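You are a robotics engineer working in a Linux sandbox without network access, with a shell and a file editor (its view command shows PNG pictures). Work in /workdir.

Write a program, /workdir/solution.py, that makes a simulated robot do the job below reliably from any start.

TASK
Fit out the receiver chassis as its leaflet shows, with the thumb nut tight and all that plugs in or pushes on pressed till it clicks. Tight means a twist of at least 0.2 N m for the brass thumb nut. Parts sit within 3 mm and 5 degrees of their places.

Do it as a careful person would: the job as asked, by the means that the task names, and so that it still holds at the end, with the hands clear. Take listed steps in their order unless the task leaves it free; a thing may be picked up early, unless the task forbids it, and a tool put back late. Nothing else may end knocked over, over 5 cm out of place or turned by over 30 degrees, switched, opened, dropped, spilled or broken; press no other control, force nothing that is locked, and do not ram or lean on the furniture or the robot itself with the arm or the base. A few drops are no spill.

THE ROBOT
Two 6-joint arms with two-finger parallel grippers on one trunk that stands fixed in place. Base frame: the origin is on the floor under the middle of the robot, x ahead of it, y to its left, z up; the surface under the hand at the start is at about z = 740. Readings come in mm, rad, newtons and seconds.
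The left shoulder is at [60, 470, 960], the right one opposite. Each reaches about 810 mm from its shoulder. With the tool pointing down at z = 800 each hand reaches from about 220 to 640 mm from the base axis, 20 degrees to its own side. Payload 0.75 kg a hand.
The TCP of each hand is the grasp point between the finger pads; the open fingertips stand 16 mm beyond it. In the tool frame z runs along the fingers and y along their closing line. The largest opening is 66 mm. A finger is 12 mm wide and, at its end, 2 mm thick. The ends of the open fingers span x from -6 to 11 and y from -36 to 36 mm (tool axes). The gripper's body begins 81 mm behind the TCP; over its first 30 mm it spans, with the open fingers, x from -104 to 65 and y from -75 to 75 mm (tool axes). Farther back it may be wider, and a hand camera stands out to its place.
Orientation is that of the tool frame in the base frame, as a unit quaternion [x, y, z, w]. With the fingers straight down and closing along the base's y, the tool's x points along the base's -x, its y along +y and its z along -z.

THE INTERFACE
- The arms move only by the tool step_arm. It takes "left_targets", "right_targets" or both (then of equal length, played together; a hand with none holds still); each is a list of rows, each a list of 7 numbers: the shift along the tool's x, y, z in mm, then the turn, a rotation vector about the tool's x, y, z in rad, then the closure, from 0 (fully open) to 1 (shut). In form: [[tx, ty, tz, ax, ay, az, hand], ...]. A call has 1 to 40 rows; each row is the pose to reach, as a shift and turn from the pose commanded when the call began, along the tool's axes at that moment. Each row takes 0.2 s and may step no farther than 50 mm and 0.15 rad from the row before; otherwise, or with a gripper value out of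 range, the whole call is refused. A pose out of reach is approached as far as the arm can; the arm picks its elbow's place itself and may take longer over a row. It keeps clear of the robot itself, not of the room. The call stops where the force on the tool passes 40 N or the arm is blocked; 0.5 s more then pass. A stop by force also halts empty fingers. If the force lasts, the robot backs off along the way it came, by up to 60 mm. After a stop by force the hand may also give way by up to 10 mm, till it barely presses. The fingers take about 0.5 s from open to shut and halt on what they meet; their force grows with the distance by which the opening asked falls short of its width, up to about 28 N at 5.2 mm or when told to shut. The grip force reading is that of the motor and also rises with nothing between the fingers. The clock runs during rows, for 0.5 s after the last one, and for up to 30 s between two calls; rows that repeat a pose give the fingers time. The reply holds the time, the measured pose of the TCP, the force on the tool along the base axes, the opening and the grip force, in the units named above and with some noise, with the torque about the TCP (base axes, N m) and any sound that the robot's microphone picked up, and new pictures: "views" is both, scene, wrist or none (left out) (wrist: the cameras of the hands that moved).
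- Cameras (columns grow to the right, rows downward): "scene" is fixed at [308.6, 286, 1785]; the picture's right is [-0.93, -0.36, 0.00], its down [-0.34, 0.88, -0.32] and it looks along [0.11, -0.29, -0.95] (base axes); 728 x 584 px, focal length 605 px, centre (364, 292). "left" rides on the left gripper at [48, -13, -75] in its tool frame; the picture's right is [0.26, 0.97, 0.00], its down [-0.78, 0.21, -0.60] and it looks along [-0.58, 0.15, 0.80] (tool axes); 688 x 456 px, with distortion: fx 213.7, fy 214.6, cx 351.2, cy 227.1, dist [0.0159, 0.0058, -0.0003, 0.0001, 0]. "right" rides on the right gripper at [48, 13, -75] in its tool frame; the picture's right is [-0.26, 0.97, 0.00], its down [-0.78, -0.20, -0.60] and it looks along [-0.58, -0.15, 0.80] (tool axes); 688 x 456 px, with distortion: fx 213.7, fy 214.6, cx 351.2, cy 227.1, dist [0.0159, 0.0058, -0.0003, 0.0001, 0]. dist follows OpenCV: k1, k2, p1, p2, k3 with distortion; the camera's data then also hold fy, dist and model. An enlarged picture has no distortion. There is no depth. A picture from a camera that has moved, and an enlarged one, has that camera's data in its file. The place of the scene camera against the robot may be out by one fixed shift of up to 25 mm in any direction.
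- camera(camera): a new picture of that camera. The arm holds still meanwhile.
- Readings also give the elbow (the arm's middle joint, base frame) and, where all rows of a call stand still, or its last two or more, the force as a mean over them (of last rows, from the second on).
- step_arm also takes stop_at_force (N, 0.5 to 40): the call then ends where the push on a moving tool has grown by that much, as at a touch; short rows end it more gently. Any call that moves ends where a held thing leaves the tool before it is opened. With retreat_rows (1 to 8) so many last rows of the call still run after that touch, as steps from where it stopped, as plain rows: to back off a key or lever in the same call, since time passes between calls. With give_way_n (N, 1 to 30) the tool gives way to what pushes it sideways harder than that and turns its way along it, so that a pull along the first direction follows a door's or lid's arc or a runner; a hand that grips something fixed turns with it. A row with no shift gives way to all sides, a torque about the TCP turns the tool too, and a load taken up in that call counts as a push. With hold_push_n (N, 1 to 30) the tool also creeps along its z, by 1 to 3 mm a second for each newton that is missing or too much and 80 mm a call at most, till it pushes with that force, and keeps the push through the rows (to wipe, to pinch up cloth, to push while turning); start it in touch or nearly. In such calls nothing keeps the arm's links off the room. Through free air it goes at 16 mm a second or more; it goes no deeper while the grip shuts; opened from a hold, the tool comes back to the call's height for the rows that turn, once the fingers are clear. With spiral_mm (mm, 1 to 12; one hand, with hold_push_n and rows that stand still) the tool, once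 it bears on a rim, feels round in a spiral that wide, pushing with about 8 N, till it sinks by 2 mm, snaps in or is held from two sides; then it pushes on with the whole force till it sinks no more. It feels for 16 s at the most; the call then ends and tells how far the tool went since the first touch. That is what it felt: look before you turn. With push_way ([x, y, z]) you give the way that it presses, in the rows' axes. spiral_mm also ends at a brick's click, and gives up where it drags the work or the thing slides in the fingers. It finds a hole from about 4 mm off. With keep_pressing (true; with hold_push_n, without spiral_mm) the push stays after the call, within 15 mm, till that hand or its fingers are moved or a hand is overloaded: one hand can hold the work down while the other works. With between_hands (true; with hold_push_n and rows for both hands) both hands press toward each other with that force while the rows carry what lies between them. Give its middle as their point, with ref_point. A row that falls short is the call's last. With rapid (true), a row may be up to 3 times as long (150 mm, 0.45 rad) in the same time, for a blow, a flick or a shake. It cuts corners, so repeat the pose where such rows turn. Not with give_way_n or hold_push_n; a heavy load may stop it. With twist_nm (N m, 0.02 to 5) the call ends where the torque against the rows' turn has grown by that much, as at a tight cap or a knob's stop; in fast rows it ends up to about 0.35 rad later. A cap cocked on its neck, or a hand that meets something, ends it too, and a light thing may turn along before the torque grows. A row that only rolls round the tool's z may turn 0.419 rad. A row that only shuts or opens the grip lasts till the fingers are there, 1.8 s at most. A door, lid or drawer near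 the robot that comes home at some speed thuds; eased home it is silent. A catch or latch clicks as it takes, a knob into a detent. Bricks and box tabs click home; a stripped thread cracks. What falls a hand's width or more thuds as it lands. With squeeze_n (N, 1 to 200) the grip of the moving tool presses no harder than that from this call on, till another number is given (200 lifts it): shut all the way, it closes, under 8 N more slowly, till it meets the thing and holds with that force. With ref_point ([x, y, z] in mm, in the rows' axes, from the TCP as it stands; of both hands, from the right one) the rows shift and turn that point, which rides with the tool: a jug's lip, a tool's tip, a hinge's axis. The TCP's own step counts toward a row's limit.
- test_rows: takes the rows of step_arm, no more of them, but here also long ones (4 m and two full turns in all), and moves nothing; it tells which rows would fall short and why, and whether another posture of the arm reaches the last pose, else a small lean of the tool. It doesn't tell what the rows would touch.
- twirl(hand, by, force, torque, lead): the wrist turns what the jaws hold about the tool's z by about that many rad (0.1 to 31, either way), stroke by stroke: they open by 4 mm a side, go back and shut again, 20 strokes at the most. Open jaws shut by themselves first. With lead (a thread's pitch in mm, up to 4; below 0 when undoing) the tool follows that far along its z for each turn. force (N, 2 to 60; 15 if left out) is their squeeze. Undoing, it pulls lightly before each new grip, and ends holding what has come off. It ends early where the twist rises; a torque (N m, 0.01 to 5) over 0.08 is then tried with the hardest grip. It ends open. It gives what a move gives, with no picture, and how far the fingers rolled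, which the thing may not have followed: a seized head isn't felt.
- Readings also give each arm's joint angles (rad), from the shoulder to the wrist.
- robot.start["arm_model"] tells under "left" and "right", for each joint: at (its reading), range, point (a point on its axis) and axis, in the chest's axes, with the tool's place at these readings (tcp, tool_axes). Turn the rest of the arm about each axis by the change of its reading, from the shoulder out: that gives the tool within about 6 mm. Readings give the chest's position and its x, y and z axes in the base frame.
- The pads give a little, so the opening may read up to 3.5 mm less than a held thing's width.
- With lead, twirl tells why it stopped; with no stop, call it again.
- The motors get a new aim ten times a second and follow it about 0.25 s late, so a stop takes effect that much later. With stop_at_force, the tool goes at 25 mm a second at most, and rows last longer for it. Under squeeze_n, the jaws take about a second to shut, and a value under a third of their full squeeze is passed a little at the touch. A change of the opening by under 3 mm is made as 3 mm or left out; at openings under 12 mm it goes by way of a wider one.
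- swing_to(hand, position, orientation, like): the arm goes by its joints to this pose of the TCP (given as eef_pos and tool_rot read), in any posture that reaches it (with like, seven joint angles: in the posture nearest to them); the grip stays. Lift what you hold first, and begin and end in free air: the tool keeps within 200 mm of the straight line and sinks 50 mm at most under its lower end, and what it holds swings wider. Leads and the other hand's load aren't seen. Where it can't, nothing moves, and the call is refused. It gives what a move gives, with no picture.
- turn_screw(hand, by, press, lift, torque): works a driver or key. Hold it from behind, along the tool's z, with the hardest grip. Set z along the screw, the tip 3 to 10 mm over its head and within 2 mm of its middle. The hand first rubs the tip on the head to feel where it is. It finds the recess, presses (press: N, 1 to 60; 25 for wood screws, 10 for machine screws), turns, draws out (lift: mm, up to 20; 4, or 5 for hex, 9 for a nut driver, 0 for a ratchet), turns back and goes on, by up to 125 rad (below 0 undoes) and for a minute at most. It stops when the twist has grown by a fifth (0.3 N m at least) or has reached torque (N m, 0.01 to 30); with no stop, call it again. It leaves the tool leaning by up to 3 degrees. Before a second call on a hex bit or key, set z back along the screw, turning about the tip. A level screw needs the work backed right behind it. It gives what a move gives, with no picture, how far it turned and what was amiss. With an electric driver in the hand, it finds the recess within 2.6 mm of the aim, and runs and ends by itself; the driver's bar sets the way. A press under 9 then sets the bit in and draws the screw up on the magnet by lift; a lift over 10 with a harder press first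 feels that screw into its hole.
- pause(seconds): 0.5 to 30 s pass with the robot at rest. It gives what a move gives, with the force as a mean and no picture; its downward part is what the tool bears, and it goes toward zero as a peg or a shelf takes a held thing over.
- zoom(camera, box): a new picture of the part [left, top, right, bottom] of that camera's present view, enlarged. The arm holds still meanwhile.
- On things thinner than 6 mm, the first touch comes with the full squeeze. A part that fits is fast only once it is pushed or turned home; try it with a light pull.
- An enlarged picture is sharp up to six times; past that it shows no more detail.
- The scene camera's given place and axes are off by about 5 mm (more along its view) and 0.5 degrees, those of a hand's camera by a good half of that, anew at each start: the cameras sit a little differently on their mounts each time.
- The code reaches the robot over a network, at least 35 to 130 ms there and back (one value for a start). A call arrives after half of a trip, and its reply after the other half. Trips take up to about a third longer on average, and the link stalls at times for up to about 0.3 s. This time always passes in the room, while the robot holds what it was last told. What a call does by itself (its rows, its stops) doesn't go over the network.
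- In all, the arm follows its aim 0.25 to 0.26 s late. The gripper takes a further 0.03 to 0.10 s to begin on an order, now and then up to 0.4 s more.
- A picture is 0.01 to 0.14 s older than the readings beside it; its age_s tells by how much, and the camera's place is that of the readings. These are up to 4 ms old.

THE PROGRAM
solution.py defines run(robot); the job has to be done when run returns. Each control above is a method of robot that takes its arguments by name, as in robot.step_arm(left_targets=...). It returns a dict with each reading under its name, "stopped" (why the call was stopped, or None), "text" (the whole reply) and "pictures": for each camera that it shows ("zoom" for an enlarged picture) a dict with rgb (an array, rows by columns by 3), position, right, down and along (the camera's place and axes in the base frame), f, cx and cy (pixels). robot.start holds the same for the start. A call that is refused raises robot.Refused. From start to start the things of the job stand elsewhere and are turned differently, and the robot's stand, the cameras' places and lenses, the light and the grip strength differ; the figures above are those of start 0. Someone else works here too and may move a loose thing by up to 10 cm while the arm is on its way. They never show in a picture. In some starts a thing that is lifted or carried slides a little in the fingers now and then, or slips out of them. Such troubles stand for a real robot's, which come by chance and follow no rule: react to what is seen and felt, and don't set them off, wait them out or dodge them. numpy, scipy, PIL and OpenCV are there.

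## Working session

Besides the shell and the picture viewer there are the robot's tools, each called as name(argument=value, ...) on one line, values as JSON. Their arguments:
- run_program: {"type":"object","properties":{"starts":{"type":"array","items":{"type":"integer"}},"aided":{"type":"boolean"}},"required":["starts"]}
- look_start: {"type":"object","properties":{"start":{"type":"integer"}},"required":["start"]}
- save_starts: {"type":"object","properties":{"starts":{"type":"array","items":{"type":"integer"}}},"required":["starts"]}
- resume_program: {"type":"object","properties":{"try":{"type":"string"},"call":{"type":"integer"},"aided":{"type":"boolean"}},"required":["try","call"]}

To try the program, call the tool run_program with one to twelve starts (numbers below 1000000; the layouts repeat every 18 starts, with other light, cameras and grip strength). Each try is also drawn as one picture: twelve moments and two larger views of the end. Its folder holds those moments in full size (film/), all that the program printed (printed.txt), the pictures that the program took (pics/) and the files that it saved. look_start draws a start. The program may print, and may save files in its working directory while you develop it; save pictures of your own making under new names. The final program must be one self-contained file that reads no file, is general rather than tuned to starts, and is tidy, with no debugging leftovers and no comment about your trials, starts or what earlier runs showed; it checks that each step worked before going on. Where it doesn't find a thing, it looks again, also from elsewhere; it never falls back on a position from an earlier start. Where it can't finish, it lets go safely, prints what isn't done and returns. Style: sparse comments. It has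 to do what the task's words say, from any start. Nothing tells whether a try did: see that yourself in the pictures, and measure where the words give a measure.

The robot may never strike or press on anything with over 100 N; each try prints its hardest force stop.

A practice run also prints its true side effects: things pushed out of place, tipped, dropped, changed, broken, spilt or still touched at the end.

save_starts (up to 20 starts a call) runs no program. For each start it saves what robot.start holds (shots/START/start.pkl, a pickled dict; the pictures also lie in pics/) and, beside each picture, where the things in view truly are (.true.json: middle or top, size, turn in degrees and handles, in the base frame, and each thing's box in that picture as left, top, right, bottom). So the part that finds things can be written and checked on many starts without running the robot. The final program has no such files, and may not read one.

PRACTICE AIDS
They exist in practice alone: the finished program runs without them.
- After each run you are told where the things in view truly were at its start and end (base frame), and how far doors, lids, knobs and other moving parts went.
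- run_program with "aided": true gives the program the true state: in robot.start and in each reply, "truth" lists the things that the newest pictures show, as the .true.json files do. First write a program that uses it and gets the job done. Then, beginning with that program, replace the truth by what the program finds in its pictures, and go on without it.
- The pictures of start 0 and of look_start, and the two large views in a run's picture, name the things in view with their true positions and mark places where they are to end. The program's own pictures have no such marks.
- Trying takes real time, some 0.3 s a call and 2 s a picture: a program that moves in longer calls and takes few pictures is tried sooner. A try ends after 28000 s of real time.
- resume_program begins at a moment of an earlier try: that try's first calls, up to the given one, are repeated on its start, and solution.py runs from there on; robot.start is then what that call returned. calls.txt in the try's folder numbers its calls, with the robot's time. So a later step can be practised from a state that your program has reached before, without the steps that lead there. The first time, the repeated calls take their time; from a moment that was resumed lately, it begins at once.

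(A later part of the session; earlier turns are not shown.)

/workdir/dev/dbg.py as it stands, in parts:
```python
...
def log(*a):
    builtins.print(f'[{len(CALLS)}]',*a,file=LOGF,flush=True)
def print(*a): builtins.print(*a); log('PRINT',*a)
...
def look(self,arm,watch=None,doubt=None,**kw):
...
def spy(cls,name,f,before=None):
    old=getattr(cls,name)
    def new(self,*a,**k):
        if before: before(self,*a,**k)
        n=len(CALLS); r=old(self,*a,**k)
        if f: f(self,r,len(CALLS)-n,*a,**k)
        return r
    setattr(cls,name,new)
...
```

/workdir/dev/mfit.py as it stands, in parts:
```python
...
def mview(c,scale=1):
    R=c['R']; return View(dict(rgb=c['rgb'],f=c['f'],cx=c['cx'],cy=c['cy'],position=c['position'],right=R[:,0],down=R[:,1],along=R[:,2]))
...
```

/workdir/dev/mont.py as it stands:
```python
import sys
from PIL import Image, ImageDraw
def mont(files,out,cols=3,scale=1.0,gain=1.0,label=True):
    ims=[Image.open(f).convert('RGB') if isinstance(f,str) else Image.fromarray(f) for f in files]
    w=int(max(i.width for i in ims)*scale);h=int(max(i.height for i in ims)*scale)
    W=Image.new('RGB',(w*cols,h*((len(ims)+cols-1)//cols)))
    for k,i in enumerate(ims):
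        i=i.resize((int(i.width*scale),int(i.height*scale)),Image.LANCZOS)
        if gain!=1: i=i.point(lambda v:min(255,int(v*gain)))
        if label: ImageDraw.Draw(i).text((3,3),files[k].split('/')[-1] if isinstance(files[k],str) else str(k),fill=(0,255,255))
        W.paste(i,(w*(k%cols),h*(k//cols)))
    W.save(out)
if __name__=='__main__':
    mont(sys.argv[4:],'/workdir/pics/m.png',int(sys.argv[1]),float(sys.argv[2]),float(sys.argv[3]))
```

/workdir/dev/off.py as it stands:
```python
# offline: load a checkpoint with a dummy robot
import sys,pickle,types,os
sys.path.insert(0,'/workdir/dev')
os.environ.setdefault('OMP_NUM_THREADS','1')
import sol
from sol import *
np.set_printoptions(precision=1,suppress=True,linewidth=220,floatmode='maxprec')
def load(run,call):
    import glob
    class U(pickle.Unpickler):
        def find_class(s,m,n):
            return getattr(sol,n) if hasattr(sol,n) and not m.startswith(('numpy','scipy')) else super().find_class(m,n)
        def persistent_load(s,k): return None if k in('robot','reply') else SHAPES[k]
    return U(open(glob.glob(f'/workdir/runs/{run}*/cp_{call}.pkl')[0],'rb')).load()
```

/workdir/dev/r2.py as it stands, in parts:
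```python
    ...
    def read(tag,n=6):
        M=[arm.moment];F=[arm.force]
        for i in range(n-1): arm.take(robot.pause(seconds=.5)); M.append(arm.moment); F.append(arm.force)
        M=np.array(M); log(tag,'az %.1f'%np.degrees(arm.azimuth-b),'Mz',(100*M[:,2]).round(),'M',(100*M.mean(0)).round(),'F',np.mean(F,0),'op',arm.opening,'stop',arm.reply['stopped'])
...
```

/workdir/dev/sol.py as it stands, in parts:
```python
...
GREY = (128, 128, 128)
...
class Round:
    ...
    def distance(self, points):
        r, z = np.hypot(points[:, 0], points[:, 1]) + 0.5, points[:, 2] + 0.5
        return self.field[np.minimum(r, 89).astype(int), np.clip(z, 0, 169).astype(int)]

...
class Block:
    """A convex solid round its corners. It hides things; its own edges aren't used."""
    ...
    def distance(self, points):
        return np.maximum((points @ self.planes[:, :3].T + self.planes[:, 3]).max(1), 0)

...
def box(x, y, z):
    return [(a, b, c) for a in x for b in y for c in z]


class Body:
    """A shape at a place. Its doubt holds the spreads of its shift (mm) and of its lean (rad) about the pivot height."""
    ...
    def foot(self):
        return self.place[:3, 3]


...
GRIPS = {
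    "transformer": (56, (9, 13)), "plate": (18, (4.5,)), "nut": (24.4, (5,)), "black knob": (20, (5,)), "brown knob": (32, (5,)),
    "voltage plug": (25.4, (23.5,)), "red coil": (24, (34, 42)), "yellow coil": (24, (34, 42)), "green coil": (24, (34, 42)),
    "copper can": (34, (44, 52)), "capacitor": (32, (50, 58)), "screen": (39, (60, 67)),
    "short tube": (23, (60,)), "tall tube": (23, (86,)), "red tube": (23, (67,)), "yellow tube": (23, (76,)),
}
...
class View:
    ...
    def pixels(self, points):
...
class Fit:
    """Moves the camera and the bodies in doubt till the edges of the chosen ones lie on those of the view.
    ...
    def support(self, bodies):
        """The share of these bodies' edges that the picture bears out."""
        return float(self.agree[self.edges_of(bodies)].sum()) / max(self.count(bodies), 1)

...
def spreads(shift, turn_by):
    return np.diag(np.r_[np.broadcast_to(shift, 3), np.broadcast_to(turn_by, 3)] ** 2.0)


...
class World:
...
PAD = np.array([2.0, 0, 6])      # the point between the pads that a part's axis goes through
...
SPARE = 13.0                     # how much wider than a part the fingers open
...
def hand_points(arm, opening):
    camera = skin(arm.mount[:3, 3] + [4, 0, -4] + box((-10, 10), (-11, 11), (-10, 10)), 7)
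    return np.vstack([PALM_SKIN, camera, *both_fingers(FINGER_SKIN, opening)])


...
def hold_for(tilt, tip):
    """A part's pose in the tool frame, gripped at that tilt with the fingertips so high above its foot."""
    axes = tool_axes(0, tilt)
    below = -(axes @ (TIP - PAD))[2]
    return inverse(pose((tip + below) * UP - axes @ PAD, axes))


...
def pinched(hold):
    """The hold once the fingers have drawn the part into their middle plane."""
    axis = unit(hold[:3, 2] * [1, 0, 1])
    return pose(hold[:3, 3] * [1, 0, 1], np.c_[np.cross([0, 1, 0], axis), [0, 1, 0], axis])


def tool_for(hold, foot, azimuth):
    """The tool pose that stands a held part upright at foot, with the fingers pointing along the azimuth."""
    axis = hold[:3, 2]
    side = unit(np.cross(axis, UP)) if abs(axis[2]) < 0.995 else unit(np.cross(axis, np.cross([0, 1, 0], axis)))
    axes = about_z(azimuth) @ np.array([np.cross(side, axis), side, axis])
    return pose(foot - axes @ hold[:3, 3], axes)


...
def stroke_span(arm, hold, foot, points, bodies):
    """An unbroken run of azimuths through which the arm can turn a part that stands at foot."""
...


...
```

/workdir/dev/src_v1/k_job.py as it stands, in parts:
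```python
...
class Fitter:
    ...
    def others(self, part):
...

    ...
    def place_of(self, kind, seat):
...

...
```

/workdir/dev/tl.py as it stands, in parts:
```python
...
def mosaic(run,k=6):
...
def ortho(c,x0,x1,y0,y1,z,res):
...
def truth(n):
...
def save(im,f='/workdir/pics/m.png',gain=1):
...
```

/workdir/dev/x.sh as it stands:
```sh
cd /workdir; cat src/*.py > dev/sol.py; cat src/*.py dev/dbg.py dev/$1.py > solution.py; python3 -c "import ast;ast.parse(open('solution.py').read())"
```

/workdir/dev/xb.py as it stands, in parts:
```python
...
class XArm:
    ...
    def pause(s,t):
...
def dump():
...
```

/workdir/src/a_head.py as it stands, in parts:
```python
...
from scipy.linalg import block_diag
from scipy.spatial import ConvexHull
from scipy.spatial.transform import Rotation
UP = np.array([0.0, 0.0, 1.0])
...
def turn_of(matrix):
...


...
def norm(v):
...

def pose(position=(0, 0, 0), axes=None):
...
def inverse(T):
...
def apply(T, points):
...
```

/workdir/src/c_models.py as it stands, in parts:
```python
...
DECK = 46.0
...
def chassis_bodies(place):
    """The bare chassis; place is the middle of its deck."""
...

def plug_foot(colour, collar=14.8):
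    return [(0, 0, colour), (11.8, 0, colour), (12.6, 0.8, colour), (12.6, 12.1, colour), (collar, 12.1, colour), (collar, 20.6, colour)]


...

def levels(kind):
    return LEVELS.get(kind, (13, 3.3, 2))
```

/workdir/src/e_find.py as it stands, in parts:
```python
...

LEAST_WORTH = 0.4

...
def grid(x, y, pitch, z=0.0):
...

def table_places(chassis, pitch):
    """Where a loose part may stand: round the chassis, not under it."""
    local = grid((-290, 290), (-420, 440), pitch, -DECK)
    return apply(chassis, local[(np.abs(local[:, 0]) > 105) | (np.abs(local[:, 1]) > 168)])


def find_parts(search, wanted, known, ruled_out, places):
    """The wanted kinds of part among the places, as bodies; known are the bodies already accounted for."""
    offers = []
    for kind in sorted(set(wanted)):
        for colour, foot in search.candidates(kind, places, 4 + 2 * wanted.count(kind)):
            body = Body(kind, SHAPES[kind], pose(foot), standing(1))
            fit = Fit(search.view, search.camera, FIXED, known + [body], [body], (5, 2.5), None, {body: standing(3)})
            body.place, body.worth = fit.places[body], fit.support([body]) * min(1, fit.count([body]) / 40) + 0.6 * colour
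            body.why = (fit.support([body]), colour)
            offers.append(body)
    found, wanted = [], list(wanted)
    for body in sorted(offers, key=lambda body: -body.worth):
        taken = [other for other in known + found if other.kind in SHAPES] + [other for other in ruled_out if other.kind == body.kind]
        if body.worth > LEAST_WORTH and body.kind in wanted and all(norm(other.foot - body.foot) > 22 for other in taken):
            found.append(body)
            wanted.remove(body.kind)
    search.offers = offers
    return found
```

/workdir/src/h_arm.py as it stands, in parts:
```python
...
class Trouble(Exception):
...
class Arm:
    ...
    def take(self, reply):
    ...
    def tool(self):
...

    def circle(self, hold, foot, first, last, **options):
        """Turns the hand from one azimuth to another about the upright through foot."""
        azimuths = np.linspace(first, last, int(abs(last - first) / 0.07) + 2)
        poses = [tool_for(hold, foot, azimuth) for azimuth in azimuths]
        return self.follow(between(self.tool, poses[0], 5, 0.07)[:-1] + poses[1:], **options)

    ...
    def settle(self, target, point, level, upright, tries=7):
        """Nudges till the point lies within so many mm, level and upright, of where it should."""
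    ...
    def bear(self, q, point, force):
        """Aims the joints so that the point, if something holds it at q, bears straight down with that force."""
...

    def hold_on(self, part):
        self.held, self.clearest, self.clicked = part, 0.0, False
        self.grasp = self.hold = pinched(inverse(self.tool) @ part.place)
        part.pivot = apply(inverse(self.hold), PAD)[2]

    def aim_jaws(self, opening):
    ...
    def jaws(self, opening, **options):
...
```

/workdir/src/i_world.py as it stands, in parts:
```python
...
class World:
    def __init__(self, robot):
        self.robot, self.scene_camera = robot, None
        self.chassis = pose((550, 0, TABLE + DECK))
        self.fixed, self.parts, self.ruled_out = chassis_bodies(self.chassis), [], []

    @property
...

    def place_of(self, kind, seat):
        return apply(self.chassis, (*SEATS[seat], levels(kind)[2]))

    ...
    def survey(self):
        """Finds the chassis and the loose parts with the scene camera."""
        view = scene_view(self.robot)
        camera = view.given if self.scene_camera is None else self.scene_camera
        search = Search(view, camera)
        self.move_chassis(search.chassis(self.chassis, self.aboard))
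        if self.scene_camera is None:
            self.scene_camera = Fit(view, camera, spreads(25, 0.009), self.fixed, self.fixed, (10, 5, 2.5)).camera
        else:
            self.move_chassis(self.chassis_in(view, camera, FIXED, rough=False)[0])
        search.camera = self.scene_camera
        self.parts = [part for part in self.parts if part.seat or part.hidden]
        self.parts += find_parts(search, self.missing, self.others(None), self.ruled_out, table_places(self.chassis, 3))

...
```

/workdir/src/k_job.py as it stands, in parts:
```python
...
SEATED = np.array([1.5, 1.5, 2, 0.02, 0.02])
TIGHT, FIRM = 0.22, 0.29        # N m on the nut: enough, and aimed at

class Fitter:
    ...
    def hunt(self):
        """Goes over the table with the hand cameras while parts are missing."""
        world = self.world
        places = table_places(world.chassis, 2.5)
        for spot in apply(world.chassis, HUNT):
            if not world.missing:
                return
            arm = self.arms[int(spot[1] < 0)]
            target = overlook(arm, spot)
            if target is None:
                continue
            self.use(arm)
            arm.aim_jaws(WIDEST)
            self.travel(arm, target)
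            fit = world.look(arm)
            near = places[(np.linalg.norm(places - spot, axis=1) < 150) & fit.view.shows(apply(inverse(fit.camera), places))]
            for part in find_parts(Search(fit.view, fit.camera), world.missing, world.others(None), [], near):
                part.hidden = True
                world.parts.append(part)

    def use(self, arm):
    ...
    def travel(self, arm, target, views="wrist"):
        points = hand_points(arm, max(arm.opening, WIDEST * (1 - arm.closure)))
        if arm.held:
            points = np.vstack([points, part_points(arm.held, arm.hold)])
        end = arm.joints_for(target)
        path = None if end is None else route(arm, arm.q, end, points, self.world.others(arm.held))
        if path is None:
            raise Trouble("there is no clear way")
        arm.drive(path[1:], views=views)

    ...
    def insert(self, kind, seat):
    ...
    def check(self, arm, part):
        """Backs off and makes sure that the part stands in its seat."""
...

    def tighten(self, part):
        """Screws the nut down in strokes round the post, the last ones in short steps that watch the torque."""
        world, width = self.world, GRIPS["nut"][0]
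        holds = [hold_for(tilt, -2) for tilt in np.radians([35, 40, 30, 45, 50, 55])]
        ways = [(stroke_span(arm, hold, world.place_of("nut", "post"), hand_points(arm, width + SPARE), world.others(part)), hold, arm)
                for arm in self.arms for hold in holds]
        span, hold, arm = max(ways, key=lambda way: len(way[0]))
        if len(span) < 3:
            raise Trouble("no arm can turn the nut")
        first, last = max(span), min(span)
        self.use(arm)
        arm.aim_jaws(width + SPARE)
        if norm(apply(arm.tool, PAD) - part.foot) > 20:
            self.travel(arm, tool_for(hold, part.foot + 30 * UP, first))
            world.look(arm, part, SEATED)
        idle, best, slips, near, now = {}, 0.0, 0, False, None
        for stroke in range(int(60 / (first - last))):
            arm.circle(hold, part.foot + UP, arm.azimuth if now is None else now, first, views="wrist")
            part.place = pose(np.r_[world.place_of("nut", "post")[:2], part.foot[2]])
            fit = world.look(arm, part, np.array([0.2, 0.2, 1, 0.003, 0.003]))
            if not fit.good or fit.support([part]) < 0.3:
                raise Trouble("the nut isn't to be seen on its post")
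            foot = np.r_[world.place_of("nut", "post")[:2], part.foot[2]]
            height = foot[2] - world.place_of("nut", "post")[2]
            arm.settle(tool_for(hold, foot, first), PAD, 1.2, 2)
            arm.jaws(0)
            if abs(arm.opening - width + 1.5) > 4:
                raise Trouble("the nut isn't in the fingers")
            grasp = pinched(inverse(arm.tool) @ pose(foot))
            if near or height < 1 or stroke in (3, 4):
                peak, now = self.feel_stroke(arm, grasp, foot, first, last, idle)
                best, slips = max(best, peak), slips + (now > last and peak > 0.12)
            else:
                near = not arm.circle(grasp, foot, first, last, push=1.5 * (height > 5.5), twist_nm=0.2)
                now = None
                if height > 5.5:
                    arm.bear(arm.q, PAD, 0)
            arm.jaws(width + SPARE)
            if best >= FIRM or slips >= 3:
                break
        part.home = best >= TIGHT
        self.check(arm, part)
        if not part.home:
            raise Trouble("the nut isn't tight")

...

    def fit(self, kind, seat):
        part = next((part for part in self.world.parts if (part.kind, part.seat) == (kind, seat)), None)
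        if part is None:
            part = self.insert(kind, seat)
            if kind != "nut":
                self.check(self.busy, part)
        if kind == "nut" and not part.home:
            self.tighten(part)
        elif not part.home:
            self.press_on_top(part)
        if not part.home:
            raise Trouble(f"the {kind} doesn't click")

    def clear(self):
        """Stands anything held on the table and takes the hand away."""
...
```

```bash
cd /workdir; python3 - <<'E'
p='src/k_job.py'; s=open(p).read()
a=s.index('    def tighten(self, part):'); b=s.index('    def fit(self, kind, seat):')
s=s[:a]+'''    def tighten(self, part):
        """Runs the nut down in long strokes round the post, then draws it tight."""
        world, opening = self.world, GRIPS["nut"][0] + SPARE
        holds = [hold_for(tilt, -2) @ pose((-1, 0, 0)) for tilt in np.radians([35, 40, 30, 45, 25, 50, 55])]
        ways = [(stroke_span(arm, hold, world.place_of("nut", "post"), hand_points(arm, opening), world.others(part)), hold, arm)
                for arm in self.arms for hold in holds]
        span, hold, arm = max(ways, key=lambda way: len(way[0]))
        if len(span) < 3:
            raise Trouble("no arm can turn the nut")
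        first, last = max(span), min(span)
        self.use(arm)
        arm.aim_jaws(opening)
        if norm(apply(arm.tool, PAD) - part.foot) > 20:
            self.travel(arm, tool_for(hold, part.foot + 30 * UP, first))
            world.look(arm, part, SEATED)
        best = 0.0
        for _ in range(int(60 / (first - last))):
            height = self.round_nut(arm, part, hold, first)
            if height > 0.2:
                grasp, loose = self.pinch_nut(arm, part), height > 5.5
                free = arm.circle(grasp, part.foot, first, last, push=1.5 * loose, twist_nm=0.13)
                if loose:
                    arm.bear(arm.q, PAD, 0)
                arm.jaws(opening)
            if height <= 0.2 or not (free or height > 3):
                best = self.draw_tight(arm, part, hold, np.arange(first, max(last, first - 1.1), -0.06))
                if best > BITING:
                    break
        part.home = best > BITING
        self.check(arm, part)
        if not part.home:
            raise Trouble("the nut doesn't come tight")
        if best < TIGHT:
            print(f"The fingers slip on the nut at {best:.2f} N m: it may not be tight enough.")

    def round_nut(self, arm, part, hold, azimuth):
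        """Sets the open fingers round the nut; tells how far that has still to go down."""
        arm.circle(hold, part.foot + UP, arm.azimuth, azimuth, pitch=0.12, views="wrist")
        part.place = pose(np.r_[self.world.place_of("nut", "post")[:2], part.foot[2]])
        fit = self.world.look(arm, part, np.array([0.2, 0.2, 1, 0.003, 0.003]))
        if not fit.good or fit.support([part]) < 0.3:
            raise Trouble("the nut isn't to be seen on its post")
        home = self.world.place_of("nut", "post")
        part.place = pose(np.r_[home[:2], part.foot[2]])
        arm.settle(tool_for(hold, part.foot, azimuth), PAD, 1.2, 2)
        return part.foot[2] - home[2]

    def pinch_nut(self, arm, part):
        arm.jaws(0)
        if abs(arm.opening - GRIPS["nut"][0] + 1.5) > 4:
            raise Trouble("the nut isn't in the fingers")
        return pinched(inverse(arm.tool) @ part.place)

    def draw_tight(self, arm, part, hold, azimuths):
        """Short strokes, each in a fresh grip; tells the most torque beyond what the empty hand shows on the same way."""
        steps = list(zip(azimuths, azimuths[1:]))
        self.round_nut(arm, part, hold, azimuths[0])
        idle = []
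        for step in steps:
            arm.circle(hold, part.foot, *step)
            idle.append(arm.torque(part.foot))
        idle, peaks = gaussian_filter1d(idle, 2), []
        for begin in list(range(0, len(steps) - 2, 6)) * 6:
            self.round_nut(arm, part, hold, azimuths[begin])
            grasp = self.pinch_nut(arm, part)
            peaks.append(0.0)
            for step, friction in zip(steps[begin:begin + 6], idle[begin:]):
                arm.circle(grasp, part.foot, *step)
                torque = arm.torque(part.foot) - friction
                if torque > max(BITING, max(peaks) - 0.04):
                    torque = arm.torque(part.foot, 4) - friction
                peaks[-1] = max(peaks[-1], torque)
            arm.jaws(GRIPS["nut"][0] + SPARE)
            biting = sum(peak > BITING for peak in peaks)
            if (max(peaks) >= FIRM and biting >= 2) or biting >= 7 or (len(peaks) >= 6 and not biting):
                break
        return max(peaks)

'''+s[b:]
s=s.replace('''TIGHT, FIRM = 0.22, 0.29        # N m on the nut: enough, and aimed at''','''BITING, TIGHT, FIRM = 0.14, 0.2, 0.28        # N m on the nut: come down on the plate, tight enough, and aimed at''')
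open(p,'w').write(s)
p='src/h_arm.py'; s=open(p).read()
s=s.replace('''    def circle(self, hold, foot, first, last, **options):''','''    def circle(self, hold, foot, first, last, pitch=0.07, **options):''')
s=s.replace("int(abs(last - first) / 0.07) + 2","int(abs(last - first) / pitch) + 2")
s=s.replace('''    def hold_on(self, part):''','''    def torque(self, foot, readings=1):
        """The torque about the upright through foot, as the mean of so many readings."""
        total = 0.0
        for n in range(readings):
            if n:
                self.take(self.robot.pause(seconds=0.5))
            total += self.moment[2] + np.cross(self.tool[:3, 3] - foot, self.force)[2] / 1000
        return total / readings

    def hold_on(self, part):''')
open(p,'w').write(s)
p='src/a_head.py'; s=open(p).read()
s=s.replace("from scipy.spatial import ConvexHull","from scipy.ndimage import gaussian_filter1d\nfrom scipy.spatial import ConvexHull")
open(p,'w').write(s)
p='dev/dbg.py'; s=open(p).read()
import re
s=re.sub(r"spy\(Fitter,'feel_stroke'.*\n","""TQ=[]
spy(Arm,'torque',lambda A,r,n,*a: TQ.append(('%d' if not n else '(%d)')%(100*r)))
def _tq(tag):
    if TQ: log('  TORQUE',' '.join(TQ)); TQ.clear()
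spy(Fitter,'round_nut',lambda J,r,n,*a: log('  h %.1f'%r),lambda J,*a: _tq(''))
spy(Fitter,'draw_tight',lambda J,r,n,*a: (_tq(''),log('TIGHT %.2f'%r,n,'grip',max(c[2].get('left_grasp_force',0) for c in CALLS[-n:]))))
""",s)
open(p,'w').write(s)
E
cat > dev/t_scene.py <<'E'
import sys; sys.path.insert(0,'/workdir/dev')
from mfit import *
import time, sol
NAMES={'ring transformer':'transformer','clamping plate':'plate','brass thumb nut':'nut','small black knob':'black knob','brown tuning knob':'brown knob','cream voltage plug':'voltage plug','red coil':'red coil','yellow coil':'yellow coil','green coil':'green coil','copper coil can':'copper can','big blue capacitor':'capacitor','short clear tube':'short tube','silver screening can':'screen'}
def survey(n,k=3):
    c=mosaic(glob.glob(f'/workdir/runs/00[567]_start{n}')[0])
    if k!=6: c=dict(c,rgb=cv2.resize(c['rgb'],None,fx=k/6,fy=k/6,interpolation=cv2.INTER_AREA),f=c['f']*k/6,cx=c['cx']*k/6,cy=c['cy']*k/6)
    return mview(c)
def rigid(A,B):
    a,b=A.mean(0),B.mean(0); u,_,v=np.linalg.svd((B-b).T@(A-a)); return (A-a)@(u@v).T+b
if __name__=='__main__':
  for n in map(int,sys.argv[1:]):
    v=survey(n); t=time.time(); sol.scene_view=lambda r: v
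    keep=[]; fp=sol.find_parts
    def spyfp(S,*a): keep.append(S); return fp(S,*a)
    sol.find_parts=spyfp
    W=World(None); W.survey(); sol.find_parts=fp; found=W.parts; offers=keep[0].offers; ch=W.chassis
    T=truth(n); A=[];Bt=[]
    for t_ in T:
        if t_['name'] not in NAMES: continue
        c=[b for b in found if b.kind==NAMES[t_['name']]]
        b=min(c,key=lambda b:norm(b.foot[:2]-t_['centre'][:2])) if c else None
        if b is None or norm(b.foot[:2]-t_['centre'][:2])>40: print('  MISS',t_['name'],t_['centre'],b and (b.foot.round(),b.worth))
        else: A.append(b.foot[:2]);Bt.append(t_['centre'][:2])
    e=np.linalg.norm(rigid(np.array(A),np.array(Bt))-Bt,axis=1)
    low=sorted(found,key=lambda b:b.worth)[:3]
    fl=[o for o in offers if all(norm(o.foot-b.foot)>22 for b in found)]; fl=sorted(fl,key=lambda o:-o.worth)[:2]
    f=lambda L:' '.join('%s %.2f(%.2f,%.2f)'%(b.kind,b.worth,*b.why) for b in L)
    print(n,ch[:2,3].round(),np.degrees(turn_of(ch[:3,:3])[2]).round(1),len(found),'err %.1f %.1f'%(e.mean(),e.max()),'t %.0f'%(time.time()-t),f(low),'| false',f(fl))
    pickle.dump((W.scene_camera,ch,[(b.kind,b.foot) for b in found]),open(f'/workdir/dev/scene{n}.pkl','wb'))
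E
sh dev/t_all.sh
```

```text
0 [552.  18.] 0.0 20 err 0.5 0.8 t 14 plate 0.75(0.67,0.14) transformer 0.81(0.62,0.32) screen 0.85(0.53,0.52) | false voltage plug 0.69(0.39,0.50) nut 0.63(0.52,0.19)
1 [540.  27.] 0.0 20 err 0.5 1.0 t 13 screen 0.69(0.59,0.18) transformer 0.84(0.64,0.33) screen 0.87(0.52,0.59) | false plate 0.62(0.43,0.32) voltage plug 0.59(0.38,0.35)
2 [546.  32.] 0.5 20 err 0.4 0.8 t 14 screen 0.73(0.48,0.42) screen 0.92(0.56,0.60) green coil 0.96(0.65,0.52) | false nut 0.68(0.40,0.46) plate 0.54(0.23,0.52)
3 [554.  21.] 0.0 20 err 0.4 0.6 t 13 transformer 0.84(0.63,0.36) screen 0.84(0.54,0.50) short tube 0.90(0.72,0.30) | false plate 0.56(0.27,0.49) black knob 0.55(0.45,0.16)
4 [538.  24.] -0.5 20 err 0.6 0.9 t 14 screen 0.90(0.60,0.49) transformer 0.91(0.67,0.40) nut 0.93(0.58,0.57) | false voltage plug 0.69(0.41,0.46) nut 0.66(0.56,0.17)
5 [549.  24.] -0.5 20 err 0.4 0.8 t 13 screen 0.88(0.58,0.50) screen 0.94(0.63,0.51) transformer 1.00(0.73,0.45) | false nut 0.69(0.57,0.31) black knob 0.62(0.56,0.10)
6 [549.  26.] 0.5 20 err 0.5 1.1 t 14 plate 0.74(0.65,0.14) transformer 0.84(0.67,0.27) nut 0.89(0.52,0.62) | false nut 0.65(0.54,0.17) voltage plug 0.60(0.41,0.32)
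7 [542.  28.] 0.5 20 err 0.5 0.8 t 13 plate 0.67(0.69,-0.03) transformer 0.76(0.55,0.34) nut 0.92(0.50,0.70) | false nut 0.66(0.54,0.19) plate 0.57(0.28,0.49)
  MISS brass thumb nut [516.0, 118.0, 747.0] (array([677., 348., 740.]), np.float32(0.6604393))
8 [543. -51.] 0.0 20 err 0.5 0.9 t 13 nut 0.66(0.40,0.43) tall tube 0.67(0.59,0.14) screen 0.72(0.45,0.44) | false plate 0.64(0.51,0.21) plate 0.50(0.39,0.18)
9 [542.  28.] 0.0 20 err 0.5 1.0 t 14 plate 0.59(0.70,-0.19) transformer 0.87(0.67,0.33) screen 0.89(0.58,0.52) | false voltage plug 0.66(0.39,0.45) nut 0.65(0.54,0.19)
10 [548.  18.] 0.0 20 err 0.5 1.3 t 13 transformer 0.88(0.68,0.35) screen 0.89(0.56,0.54) nut 0.90(0.55,0.57) | false voltage plug 0.67(0.47,0.34) plate 0.62(0.32,0.50)
11 [550.   8.] 0.0 20 err 0.5 0.8 t 14 transformer 0.80(0.62,0.31) screen 0.84(0.52,0.53) nut 0.88(0.55,0.55) | false nut 0.68(0.56,0.20) voltage plug 0.65(0.39,0.44)
12 [554.  28.] -0.5 20 err 0.4 0.8 t 13 screen 0.74(0.44,0.49) screen 0.84(0.61,0.38) red tube 0.97(0.72,0.42) | false nut 0.73(0.43,0.49) black knob 0.50(0.41,0.15)
13 [556.  16.] 0.5 20 err 0.5 1.1 t 13 screen 0.66(0.34,0.54) screen 0.72(0.42,0.50) yellow coil 0.81(0.55,0.43) | false plate 0.60(0.34,0.44) nut 0.55(0.27,0.47)
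14 [556.  21.] 0.0 20 err 0.5 1.0 t 13 nut 0.79(0.45,0.57) transformer 0.86(0.66,0.33) screen 0.88(0.54,0.56) | false voltage plug 0.70(0.43,0.44) nut 0.70(0.59,0.17)
15 [538.  27.] -0.5 20 err 0.4 0.9 t 13 screen 0.81(0.58,0.39) screen 0.85(0.61,0.40) transformer 0.86(0.68,0.30) | false plate 0.56(0.44,0.20) nut 0.55(0.42,0.22)
16 [540.  16.] -0.5 20 err 0.5 0.9 t 13 transformer 0.84(0.66,0.31) nut 0.85(0.50,0.58) yellow tube 0.88(0.61,0.44) | false voltage plug 0.76(0.49,0.46) nut 0.72(0.61,0.18)
17 [549.  39.] -0.5 20 err 0.4 0.7 t 13 transformer 0.75(0.57,0.29) nut 0.87(0.47,0.66) screen 0.89(0.52,0.62) | false black knob 0.57(0.49,0.13) plate 0.55(0.29,0.43)
```

```bash
cd /workdir; cat > /tmp/a.py <<'E'
import sys; sys.path.insert(0,'/workdir/dev')
from t_scene import *
P=[]
for n in range(18):
    cam,ch,F=pickle.load(open(f'/workdir/dev/scene{n}.pkl','rb'))
    P+=[(n,k,*f[:2].round()) for k,f in F]
im=np.full((620,1000,3),255,np.uint8)
for n,k,x,y in P: cv2.circle(im,(int(500-y),int(850-x)),3,(255,0,0) if n==8 else (0,0,200) if k in('nut','plate','transformer') else (0,0,0),-1)
for x in range(300,801,100): cv2.line(im,(0,850-x),(1000,850-x),(200,200,200)); cv2.putText(im,str(x),(0,850-x),0,.4,(0,0,0))
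for y in range(-400,401,100): cv2.line(im,(500-y,0),(500-y,620),(200,200,200)); cv2.putText(im,str(y),(500-y,12),0,.4,(0,0,0))
v=survey(8); c=mosaic(glob.glob(f'/workdir/runs/00[567]_start8')[0]); o=ortho(c,230,850,-500,500,745,1)
save(np.vstack([im,np.clip(o*1.3,0,255)[:620,:1000]]))
E
python3 /tmp/a.py
```

```text
(no output)
```

View /workdir/pics/m.png

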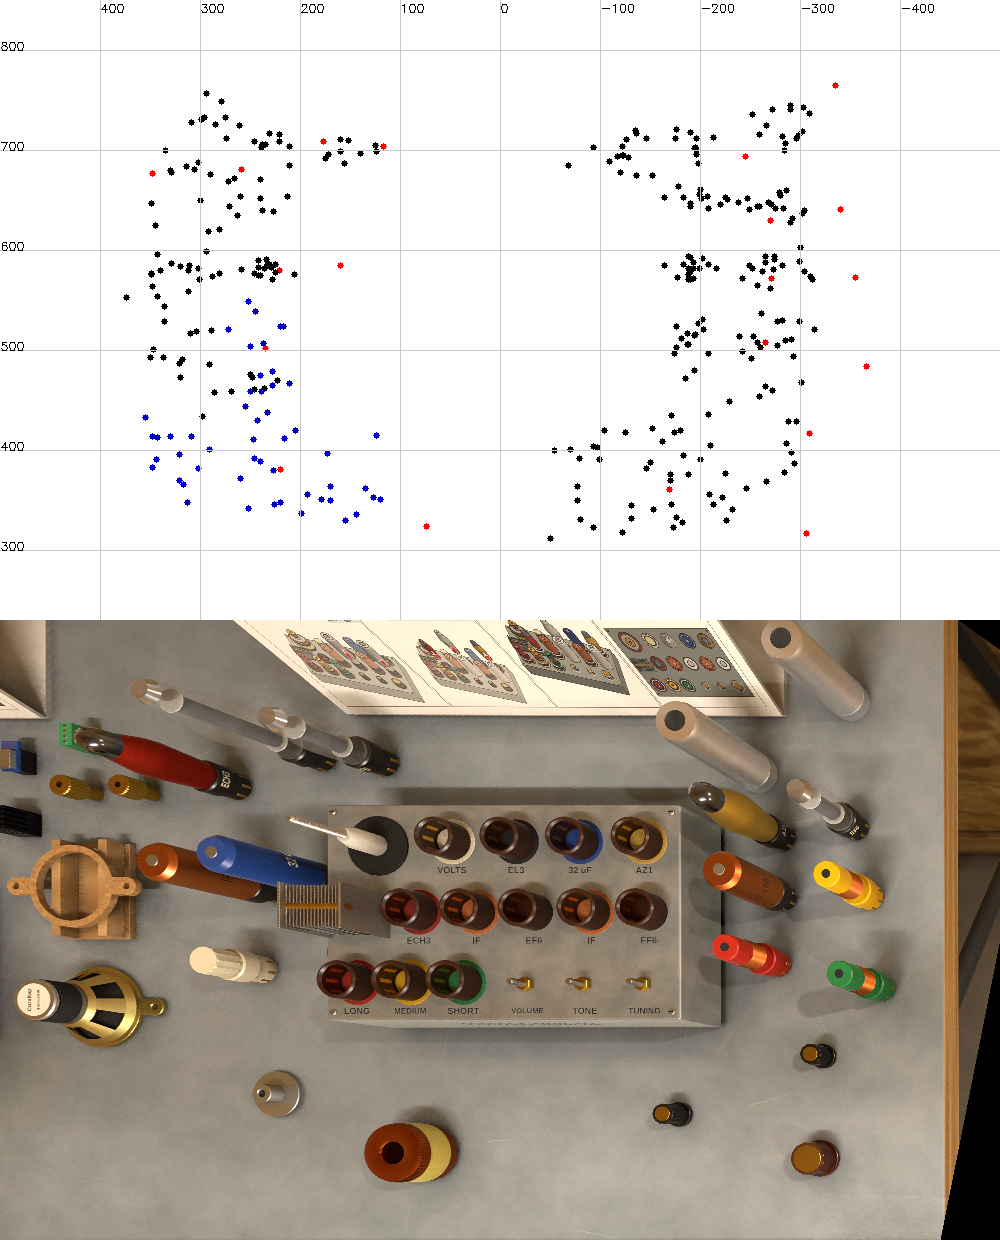

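```bash
cd /workdir; cat > /tmp/a.py <<'E'
import sys; sys.path.insert(0,'/workdir/dev')
from t_scene import *
from mont import mont
ims=[]
for n in range(18):
    c=mosaic(glob.glob(f'/workdir/runs/00[567]_start{n}')[0]); o=np.clip(ortho(c,240,820,240,680,742,1.5)*1.3,0,255).astype(np.uint8)
    cam,ch,F=pickle.load(open(f'/workdir/dev/scene{n}.pkl','rb'))
    for y in (300,400,500,600): cv2.line(o,(int((680-y)/1.5),380),(int((680-y)/1.5),386),(0,255,0))
    ims.append(o)
mont(ims,'/workdir/pics/m.png',6,1,1)
E
python3 /tmp/a.py
```

```text
(no output)
```

View /workdir/pics/m.png

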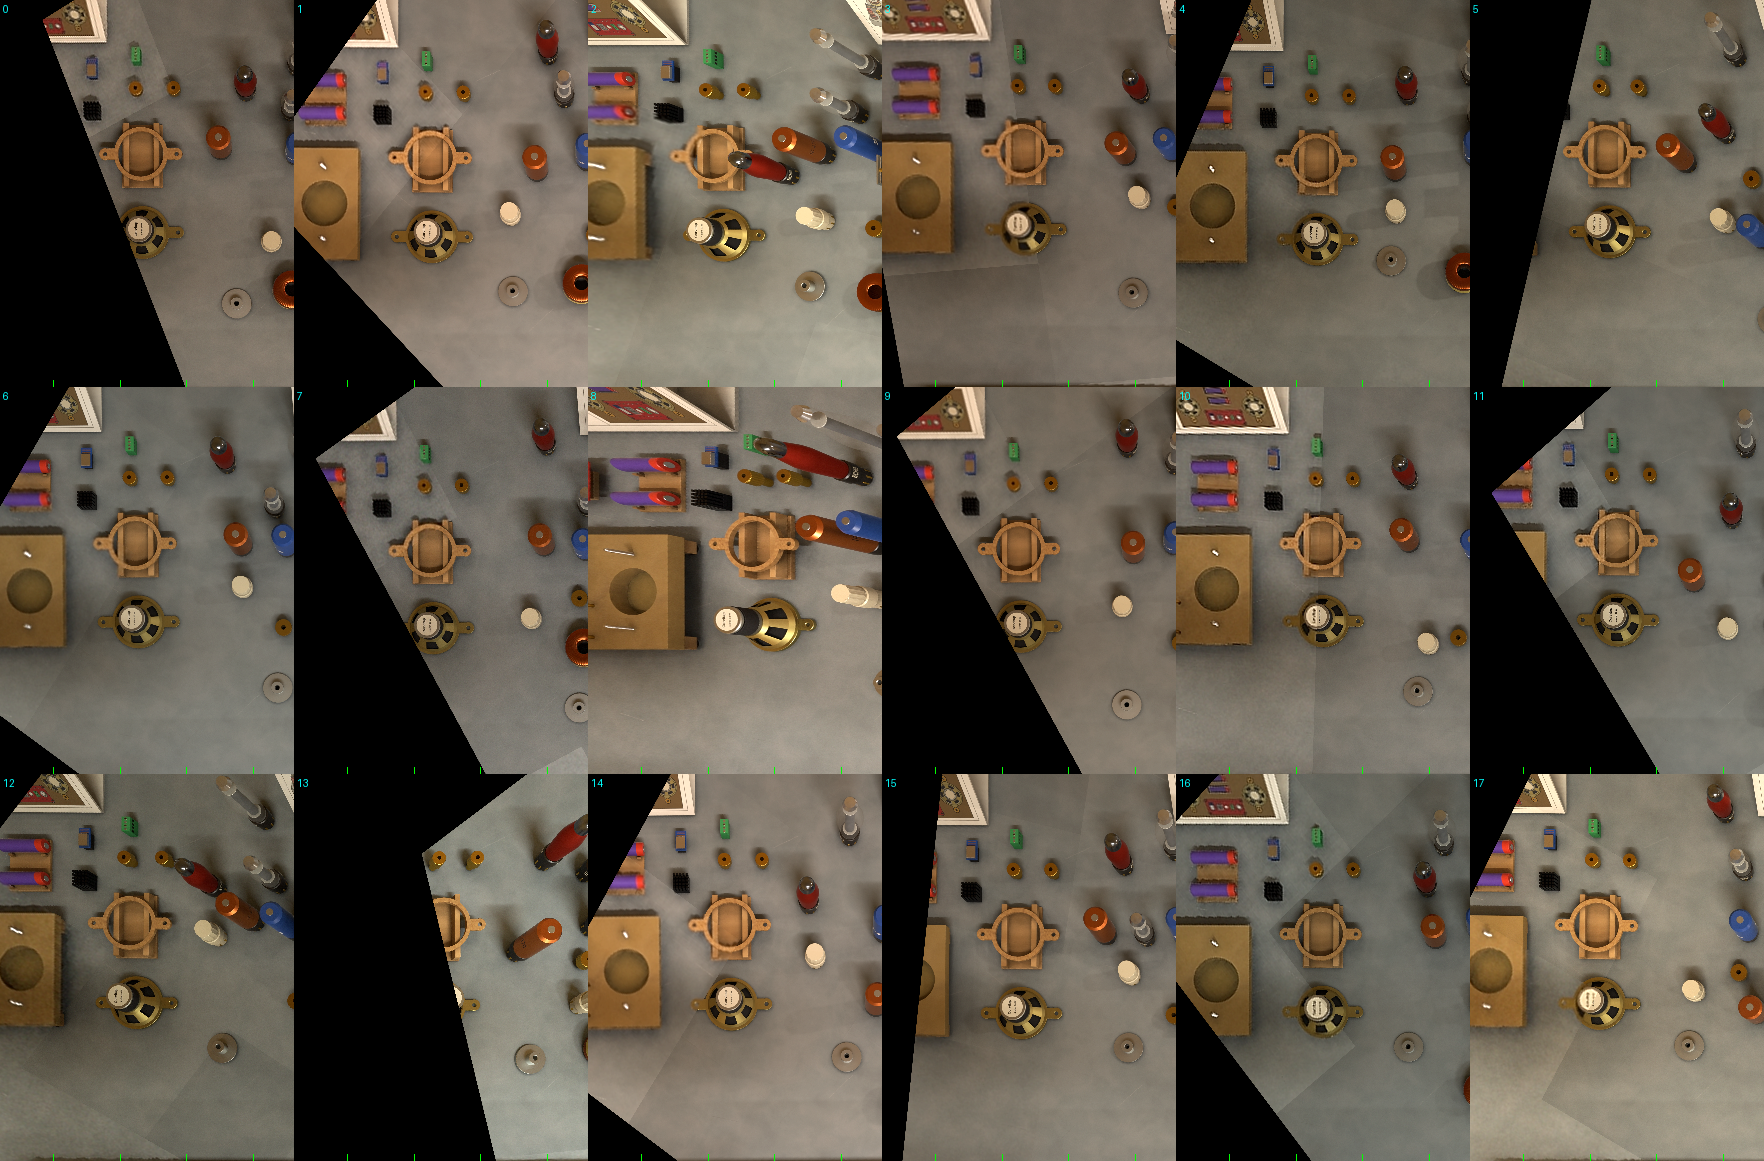

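```bash
cd /workdir; cat > /tmp/a.py <<'E'
import sys; sys.path.insert(0,'/workdir/dev')
from t_scene import *
from mont import mont
ims=[]
for n in (0,2,8,13,12,5):
    v=survey(n); cam,ch,F=pickle.load(open(f'/workdir/dev/scene{n}.pkl','rb'))
    im=np.clip(v.rgb*1.2,0,255).astype(np.uint8)
    def line(a,b,c): 
        p=v.pixels(apply(inverse(cam)@ch,np.array([a,b],float))).astype(int); cv2.line(im,tuple(p[0].tolist()),tuple(p[1].tolist()),c,2)
    for lean,c in ((.3,(0,255,0)),(.5,(255,0,0))):
        Q=[(190,-225,-46),(190,205,-46),(190+300*np.sin(lean),205,-46+300*np.cos(lean)),(190+300*np.sin(lean),-225,-46+300*np.cos(lean))]
        for i in range(4): line(Q[i],Q[(i+1)%4],c)
    for z in (-46,24):
        Q=[(-130,390,z),(200,390,z),(200,500,z),(-130,500,z)]
        for i in range(4): line(Q[i],Q[(i+1)%4],(0,255,255))
    ims.append(im)
mont(ims,'/workdir/pics/m.png',3,.28,1)
E
python3 /tmp/a.py
```

```text
(no output)
```

View /workdir/pics/m.png

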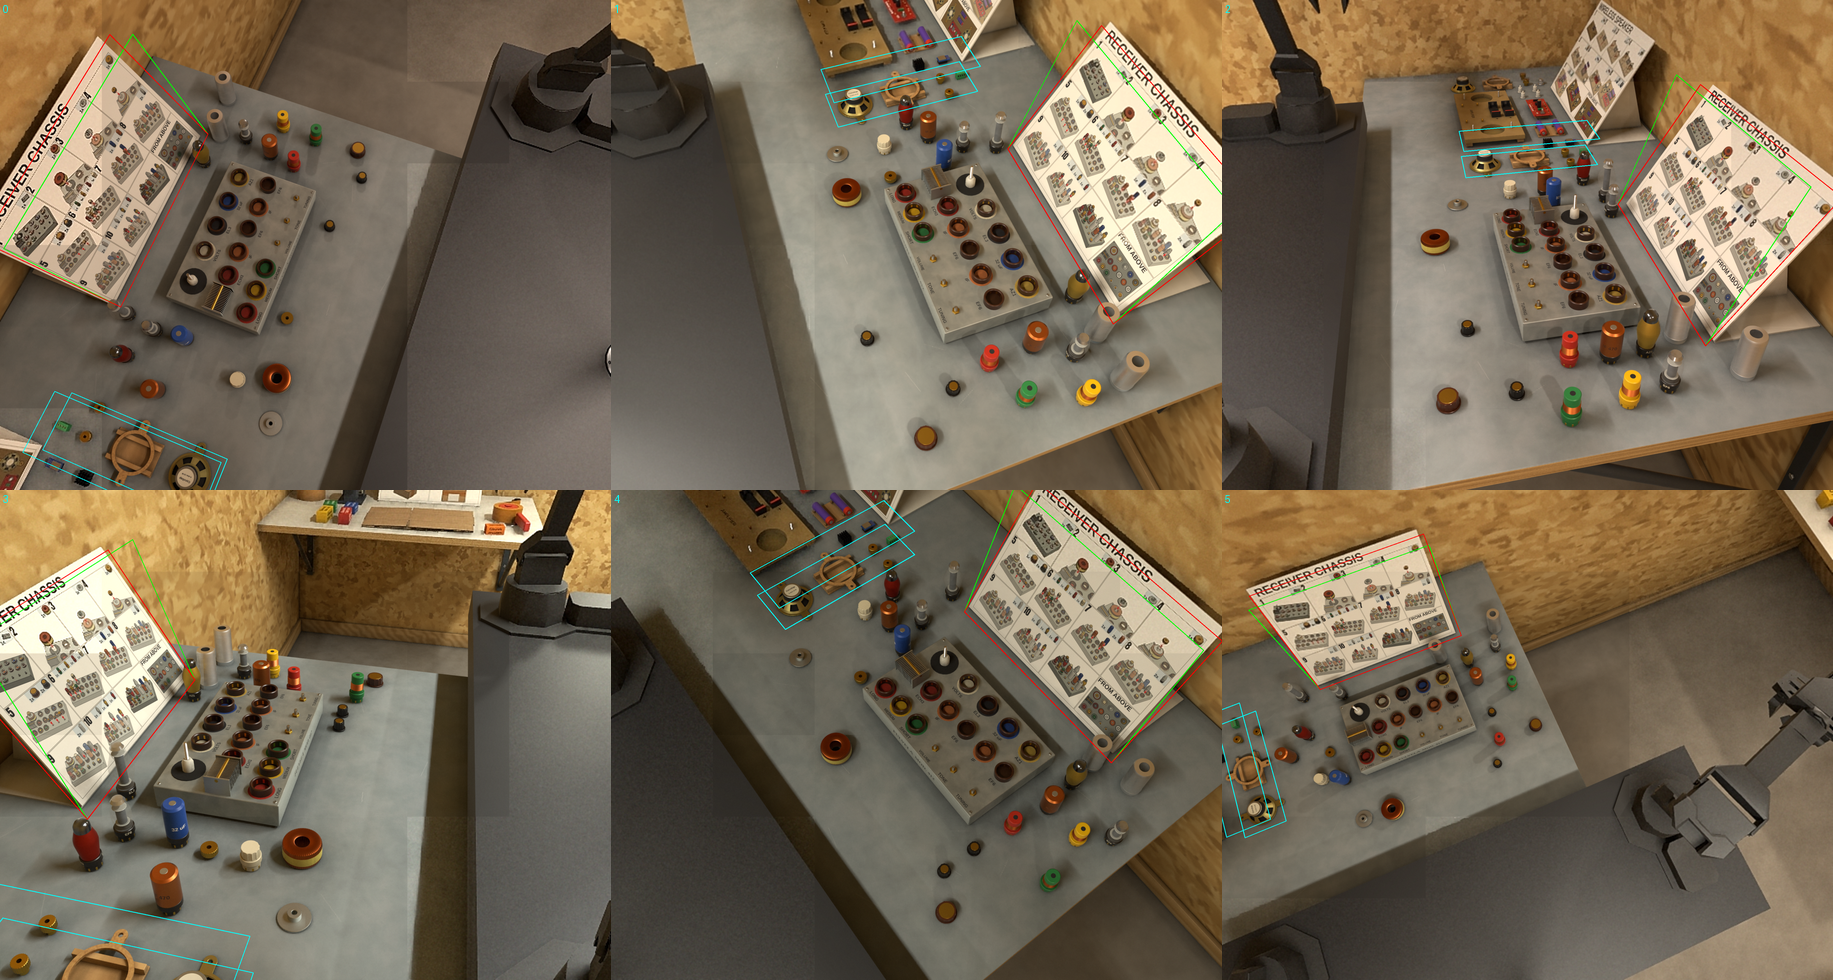

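```bash
cd /workdir; python3 - <<'E'
def sub(p,*pairs):
    s=open(p).read()
    for a,b in zip(pairs[::2],pairs[1::2]):
        assert a in s,(p,a); s=s.replace(a,b)
    open(p,'w').write(s)
open('/workdir/dev/ed.py','w').write('''def sub(p,*pairs):
    p='/workdir/src/'+p; s=open(p).read()
    for a,b in zip(pairs[::2],pairs[1::2]):
        assert a in s,(p,a); s=s.replace(a,b)
    open(p,'w').write(s)
''')
sub('src/c_models.py','''def plug_foot(''','''def surroundings(place):
    """What to keep away from: the leaflet that leans behind the chassis, and the kit that lies to its left."""
    leaflet = box((190, 330), (-228, 208), (-DECK,)) + box((335,), (-228, 208), (220,))
    return [Body("leaflet", Block(leaflet, GREY), place), Body("other kit", Block(box((-125, 200), (392, 700), (-DECK, 25)), GREY), place)]


def plug_foot(''',''']



def levels''',''']


def levels''')
sub('src/e_find.py','''def table_places(chassis, pitch):
    """Where a loose part may stand: round the chassis, not under it."""
    local = grid((-290, 290), (-420, 440), pitch, -DECK)
    return apply(chassis, local[(np.abs(local[:, 0]) > 105) | (np.abs(local[:, 1]) > 168)])


''','','+ 0.6 * colour','+ 0.6 * max(colour, 0.15)','LEAST_WORTH = 0.4','LEAST_WORTH = 0.62')
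sub('src/i_world.py','''        self.fixed, self.parts, self.ruled_out = chassis_bodies(self.chassis), [], []
''','''        self.fixed, self.parts, self.ruled_out, self.around = chassis_bodies(self.chassis), [], [], []
''','''    def place_of(''','''    def obstacles(self, part):
        return self.others(part) + self.around

    def table_places(self, pitch):
        """Where a loose part may stand."""
        places = apply(self.chassis, grid((-290, 290), (-420, 460), pitch, -DECK))
        for body in self.fixed[:1] + self.around:
            places = places[body.shape.distance(apply(inverse(body.place), places + 8 * UP)) > 7]
        return places

    def place_of(''','''            self.scene_camera = Fit(view, camera, spreads(25, 0.009), self.fixed, self.fixed, (10, 5, 2.5)).camera
''','''            self.scene_camera = Fit(view, camera, spreads(25, 0.009), self.fixed, self.fixed, (10, 5, 2.5)).camera
            self.around = surroundings(self.chassis)
''','table_places(self.chassis, 3)','self.table_places(3)')
s=open('src/k_job.py').read()
s=s.replace('table_places(world.chassis, 2.5)','world.table_places(2.5)').replace('world.others(part)','world.obstacles(part)').replace('world.others(arm.held)','world.obstacles(arm.held)')
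open('src/k_job.py','w').write(s)
E
sh dev/t_all.sh | cut -c1-200
```

```text
0 [552.  18.] 0.0 20 err 0.5 0.8 t 13 plate 0.76(0.67,0.14) transformer 0.81(0.62,0.32) screen 0.85(0.53,0.52) | false nut 0.63(0.52,0.19) plate 0.55(0.32,0.39)
1 [540.  27.] 0.0 20 err 0.5 1.0 t 12 screen 0.69(0.59,0.18) transformer 0.84(0.64,0.33) screen 0.87(0.52,0.59) | false nut 0.57(0.33,0.39) nut 0.55(0.44,0.18)
2 [546.  32.] 0.5 20 err 0.4 0.8 t 14 screen 0.73(0.48,0.42) screen 0.92(0.56,0.60) green coil 0.96(0.65,0.52) | false plate 0.54(0.23,0.52) nut 0.51(0.30,0.35)
3 [554.  21.] 0.0 20 err 0.4 0.6 t 13 transformer 0.84(0.63,0.36) screen 0.84(0.54,0.50) short tube 0.90(0.72,0.30) | false plate 0.56(0.27,0.49) black knob 0.55(0.45,0.16)
4 [538.  24.] -0.5 20 err 0.6 0.9 t 14 screen 0.90(0.60,0.49) transformer 0.91(0.67,0.40) nut 0.93(0.58,0.57) | false nut 0.66(0.56,0.17) brown knob 0.55(0.38,0.29)
5 [549.  24.] -0.5 20 err 0.4 0.8 t 14 screen 0.88(0.58,0.49) screen 0.94(0.63,0.51) transformer 1.00(0.73,0.45) | false black knob 0.65(0.56,0.10) nut 0.54(0.30,0.42)
6 [549.  26.] 0.5 20 err 0.5 1.1 t 13 plate 0.74(0.65,0.14) transformer 0.84(0.67,0.27) nut 0.89(0.52,0.62) | false nut 0.65(0.54,0.17) plate 0.56(0.41,0.25)
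7 [542.  28.] 0.5 20 err 0.5 0.8 t 13 transformer 0.76(0.55,0.34) plate 0.78(0.69,-0.03) nut 0.92(0.50,0.70) | false nut 0.66(0.54,0.19) plate 0.57(0.28,0.49)
  MISS brass thumb nut [516.0, 118.0, 747.0] None
8 [543. -51.] 0.0 19 err 0.5 0.9 t 13 tall tube 0.68(0.59,0.14) screen 0.72(0.45,0.44) screen 0.77(0.47,0.50) | false nut 0.47(0.29,0.30) red coil 0.41(0.30,0.18)
9 [542.  28.] 0.0 20 err 0.5 1.0 t 13 plate 0.79(0.70,-0.19) transformer 0.87(0.67,0.33) screen 0.89(0.58,0.52) | false nut 0.65(0.54,0.19) plate 0.56(0.26,0.50)
10 [548.  18.] 0.0 20 err 0.5 1.3 t 12 transformer 0.88(0.68,0.35) screen 0.89(0.56,0.54) nut 0.90(0.55,0.57) | false plate 0.62(0.32,0.50) black knob 0.58(0.48,0.17)
11 [550.   8.] 0.0 20 err 0.5 0.8 t 13 transformer 0.80(0.62,0.31) screen 0.84(0.52,0.53) nut 0.88(0.55,0.55) | false nut 0.68(0.56,0.20) nut 0.55(0.46,-0.01)
12 [554.  28.] -0.5 20 err 0.4 0.8 t 14 screen 0.74(0.44,0.50) screen 0.84(0.61,0.38) red tube 0.97(0.72,0.42) | false black knob 0.50(0.41,0.15) plate 0.48(0.22,0.43)
13 [556.  16.] 0.5 20 err 0.5 1.1 t 14 screen 0.66(0.34,0.54) screen 0.72(0.42,0.50) yellow coil 0.81(0.55,0.43) | false plate 0.60(0.34,0.44) nut 0.55(0.27,0.47)
14 [556.  21.] 0.0 20 err 0.5 1.0 t 14 nut 0.79(0.45,0.57) transformer 0.86(0.66,0.33) screen 0.88(0.54,0.56) | false nut 0.70(0.59,0.17) nut 0.53(0.32,0.35)
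15 [538.  27.] -0.5 20 err 0.4 0.9 t 13 screen 0.81(0.58,0.39) screen 0.85(0.61,0.40) transformer 0.86(0.68,0.30) | false black knob 0.60(0.51,0.07) nut 0.50(0.41,0.13)
16 [540.  16.] -0.5 20 err 0.5 0.9 t 12 transformer 0.84(0.66,0.31) nut 0.85(0.50,0.58) yellow tube 0.88(0.61,0.44) | false nut 0.72(0.61,0.18) black knob 0.56(0.47,0.13)
17 [549.  39.] -0.5 20 err 0.4 0.7 t 12 transformer 0.75(0.57,0.29) nut 0.87(0.47,0.66) screen 0.89(0.52,0.62) | false black knob 0.58(0.49,0.13) plate 0.39(0.15,0.39)
```

```bash
cd /workdir; sh dev/x.sh full
```

```text
(no output)
```

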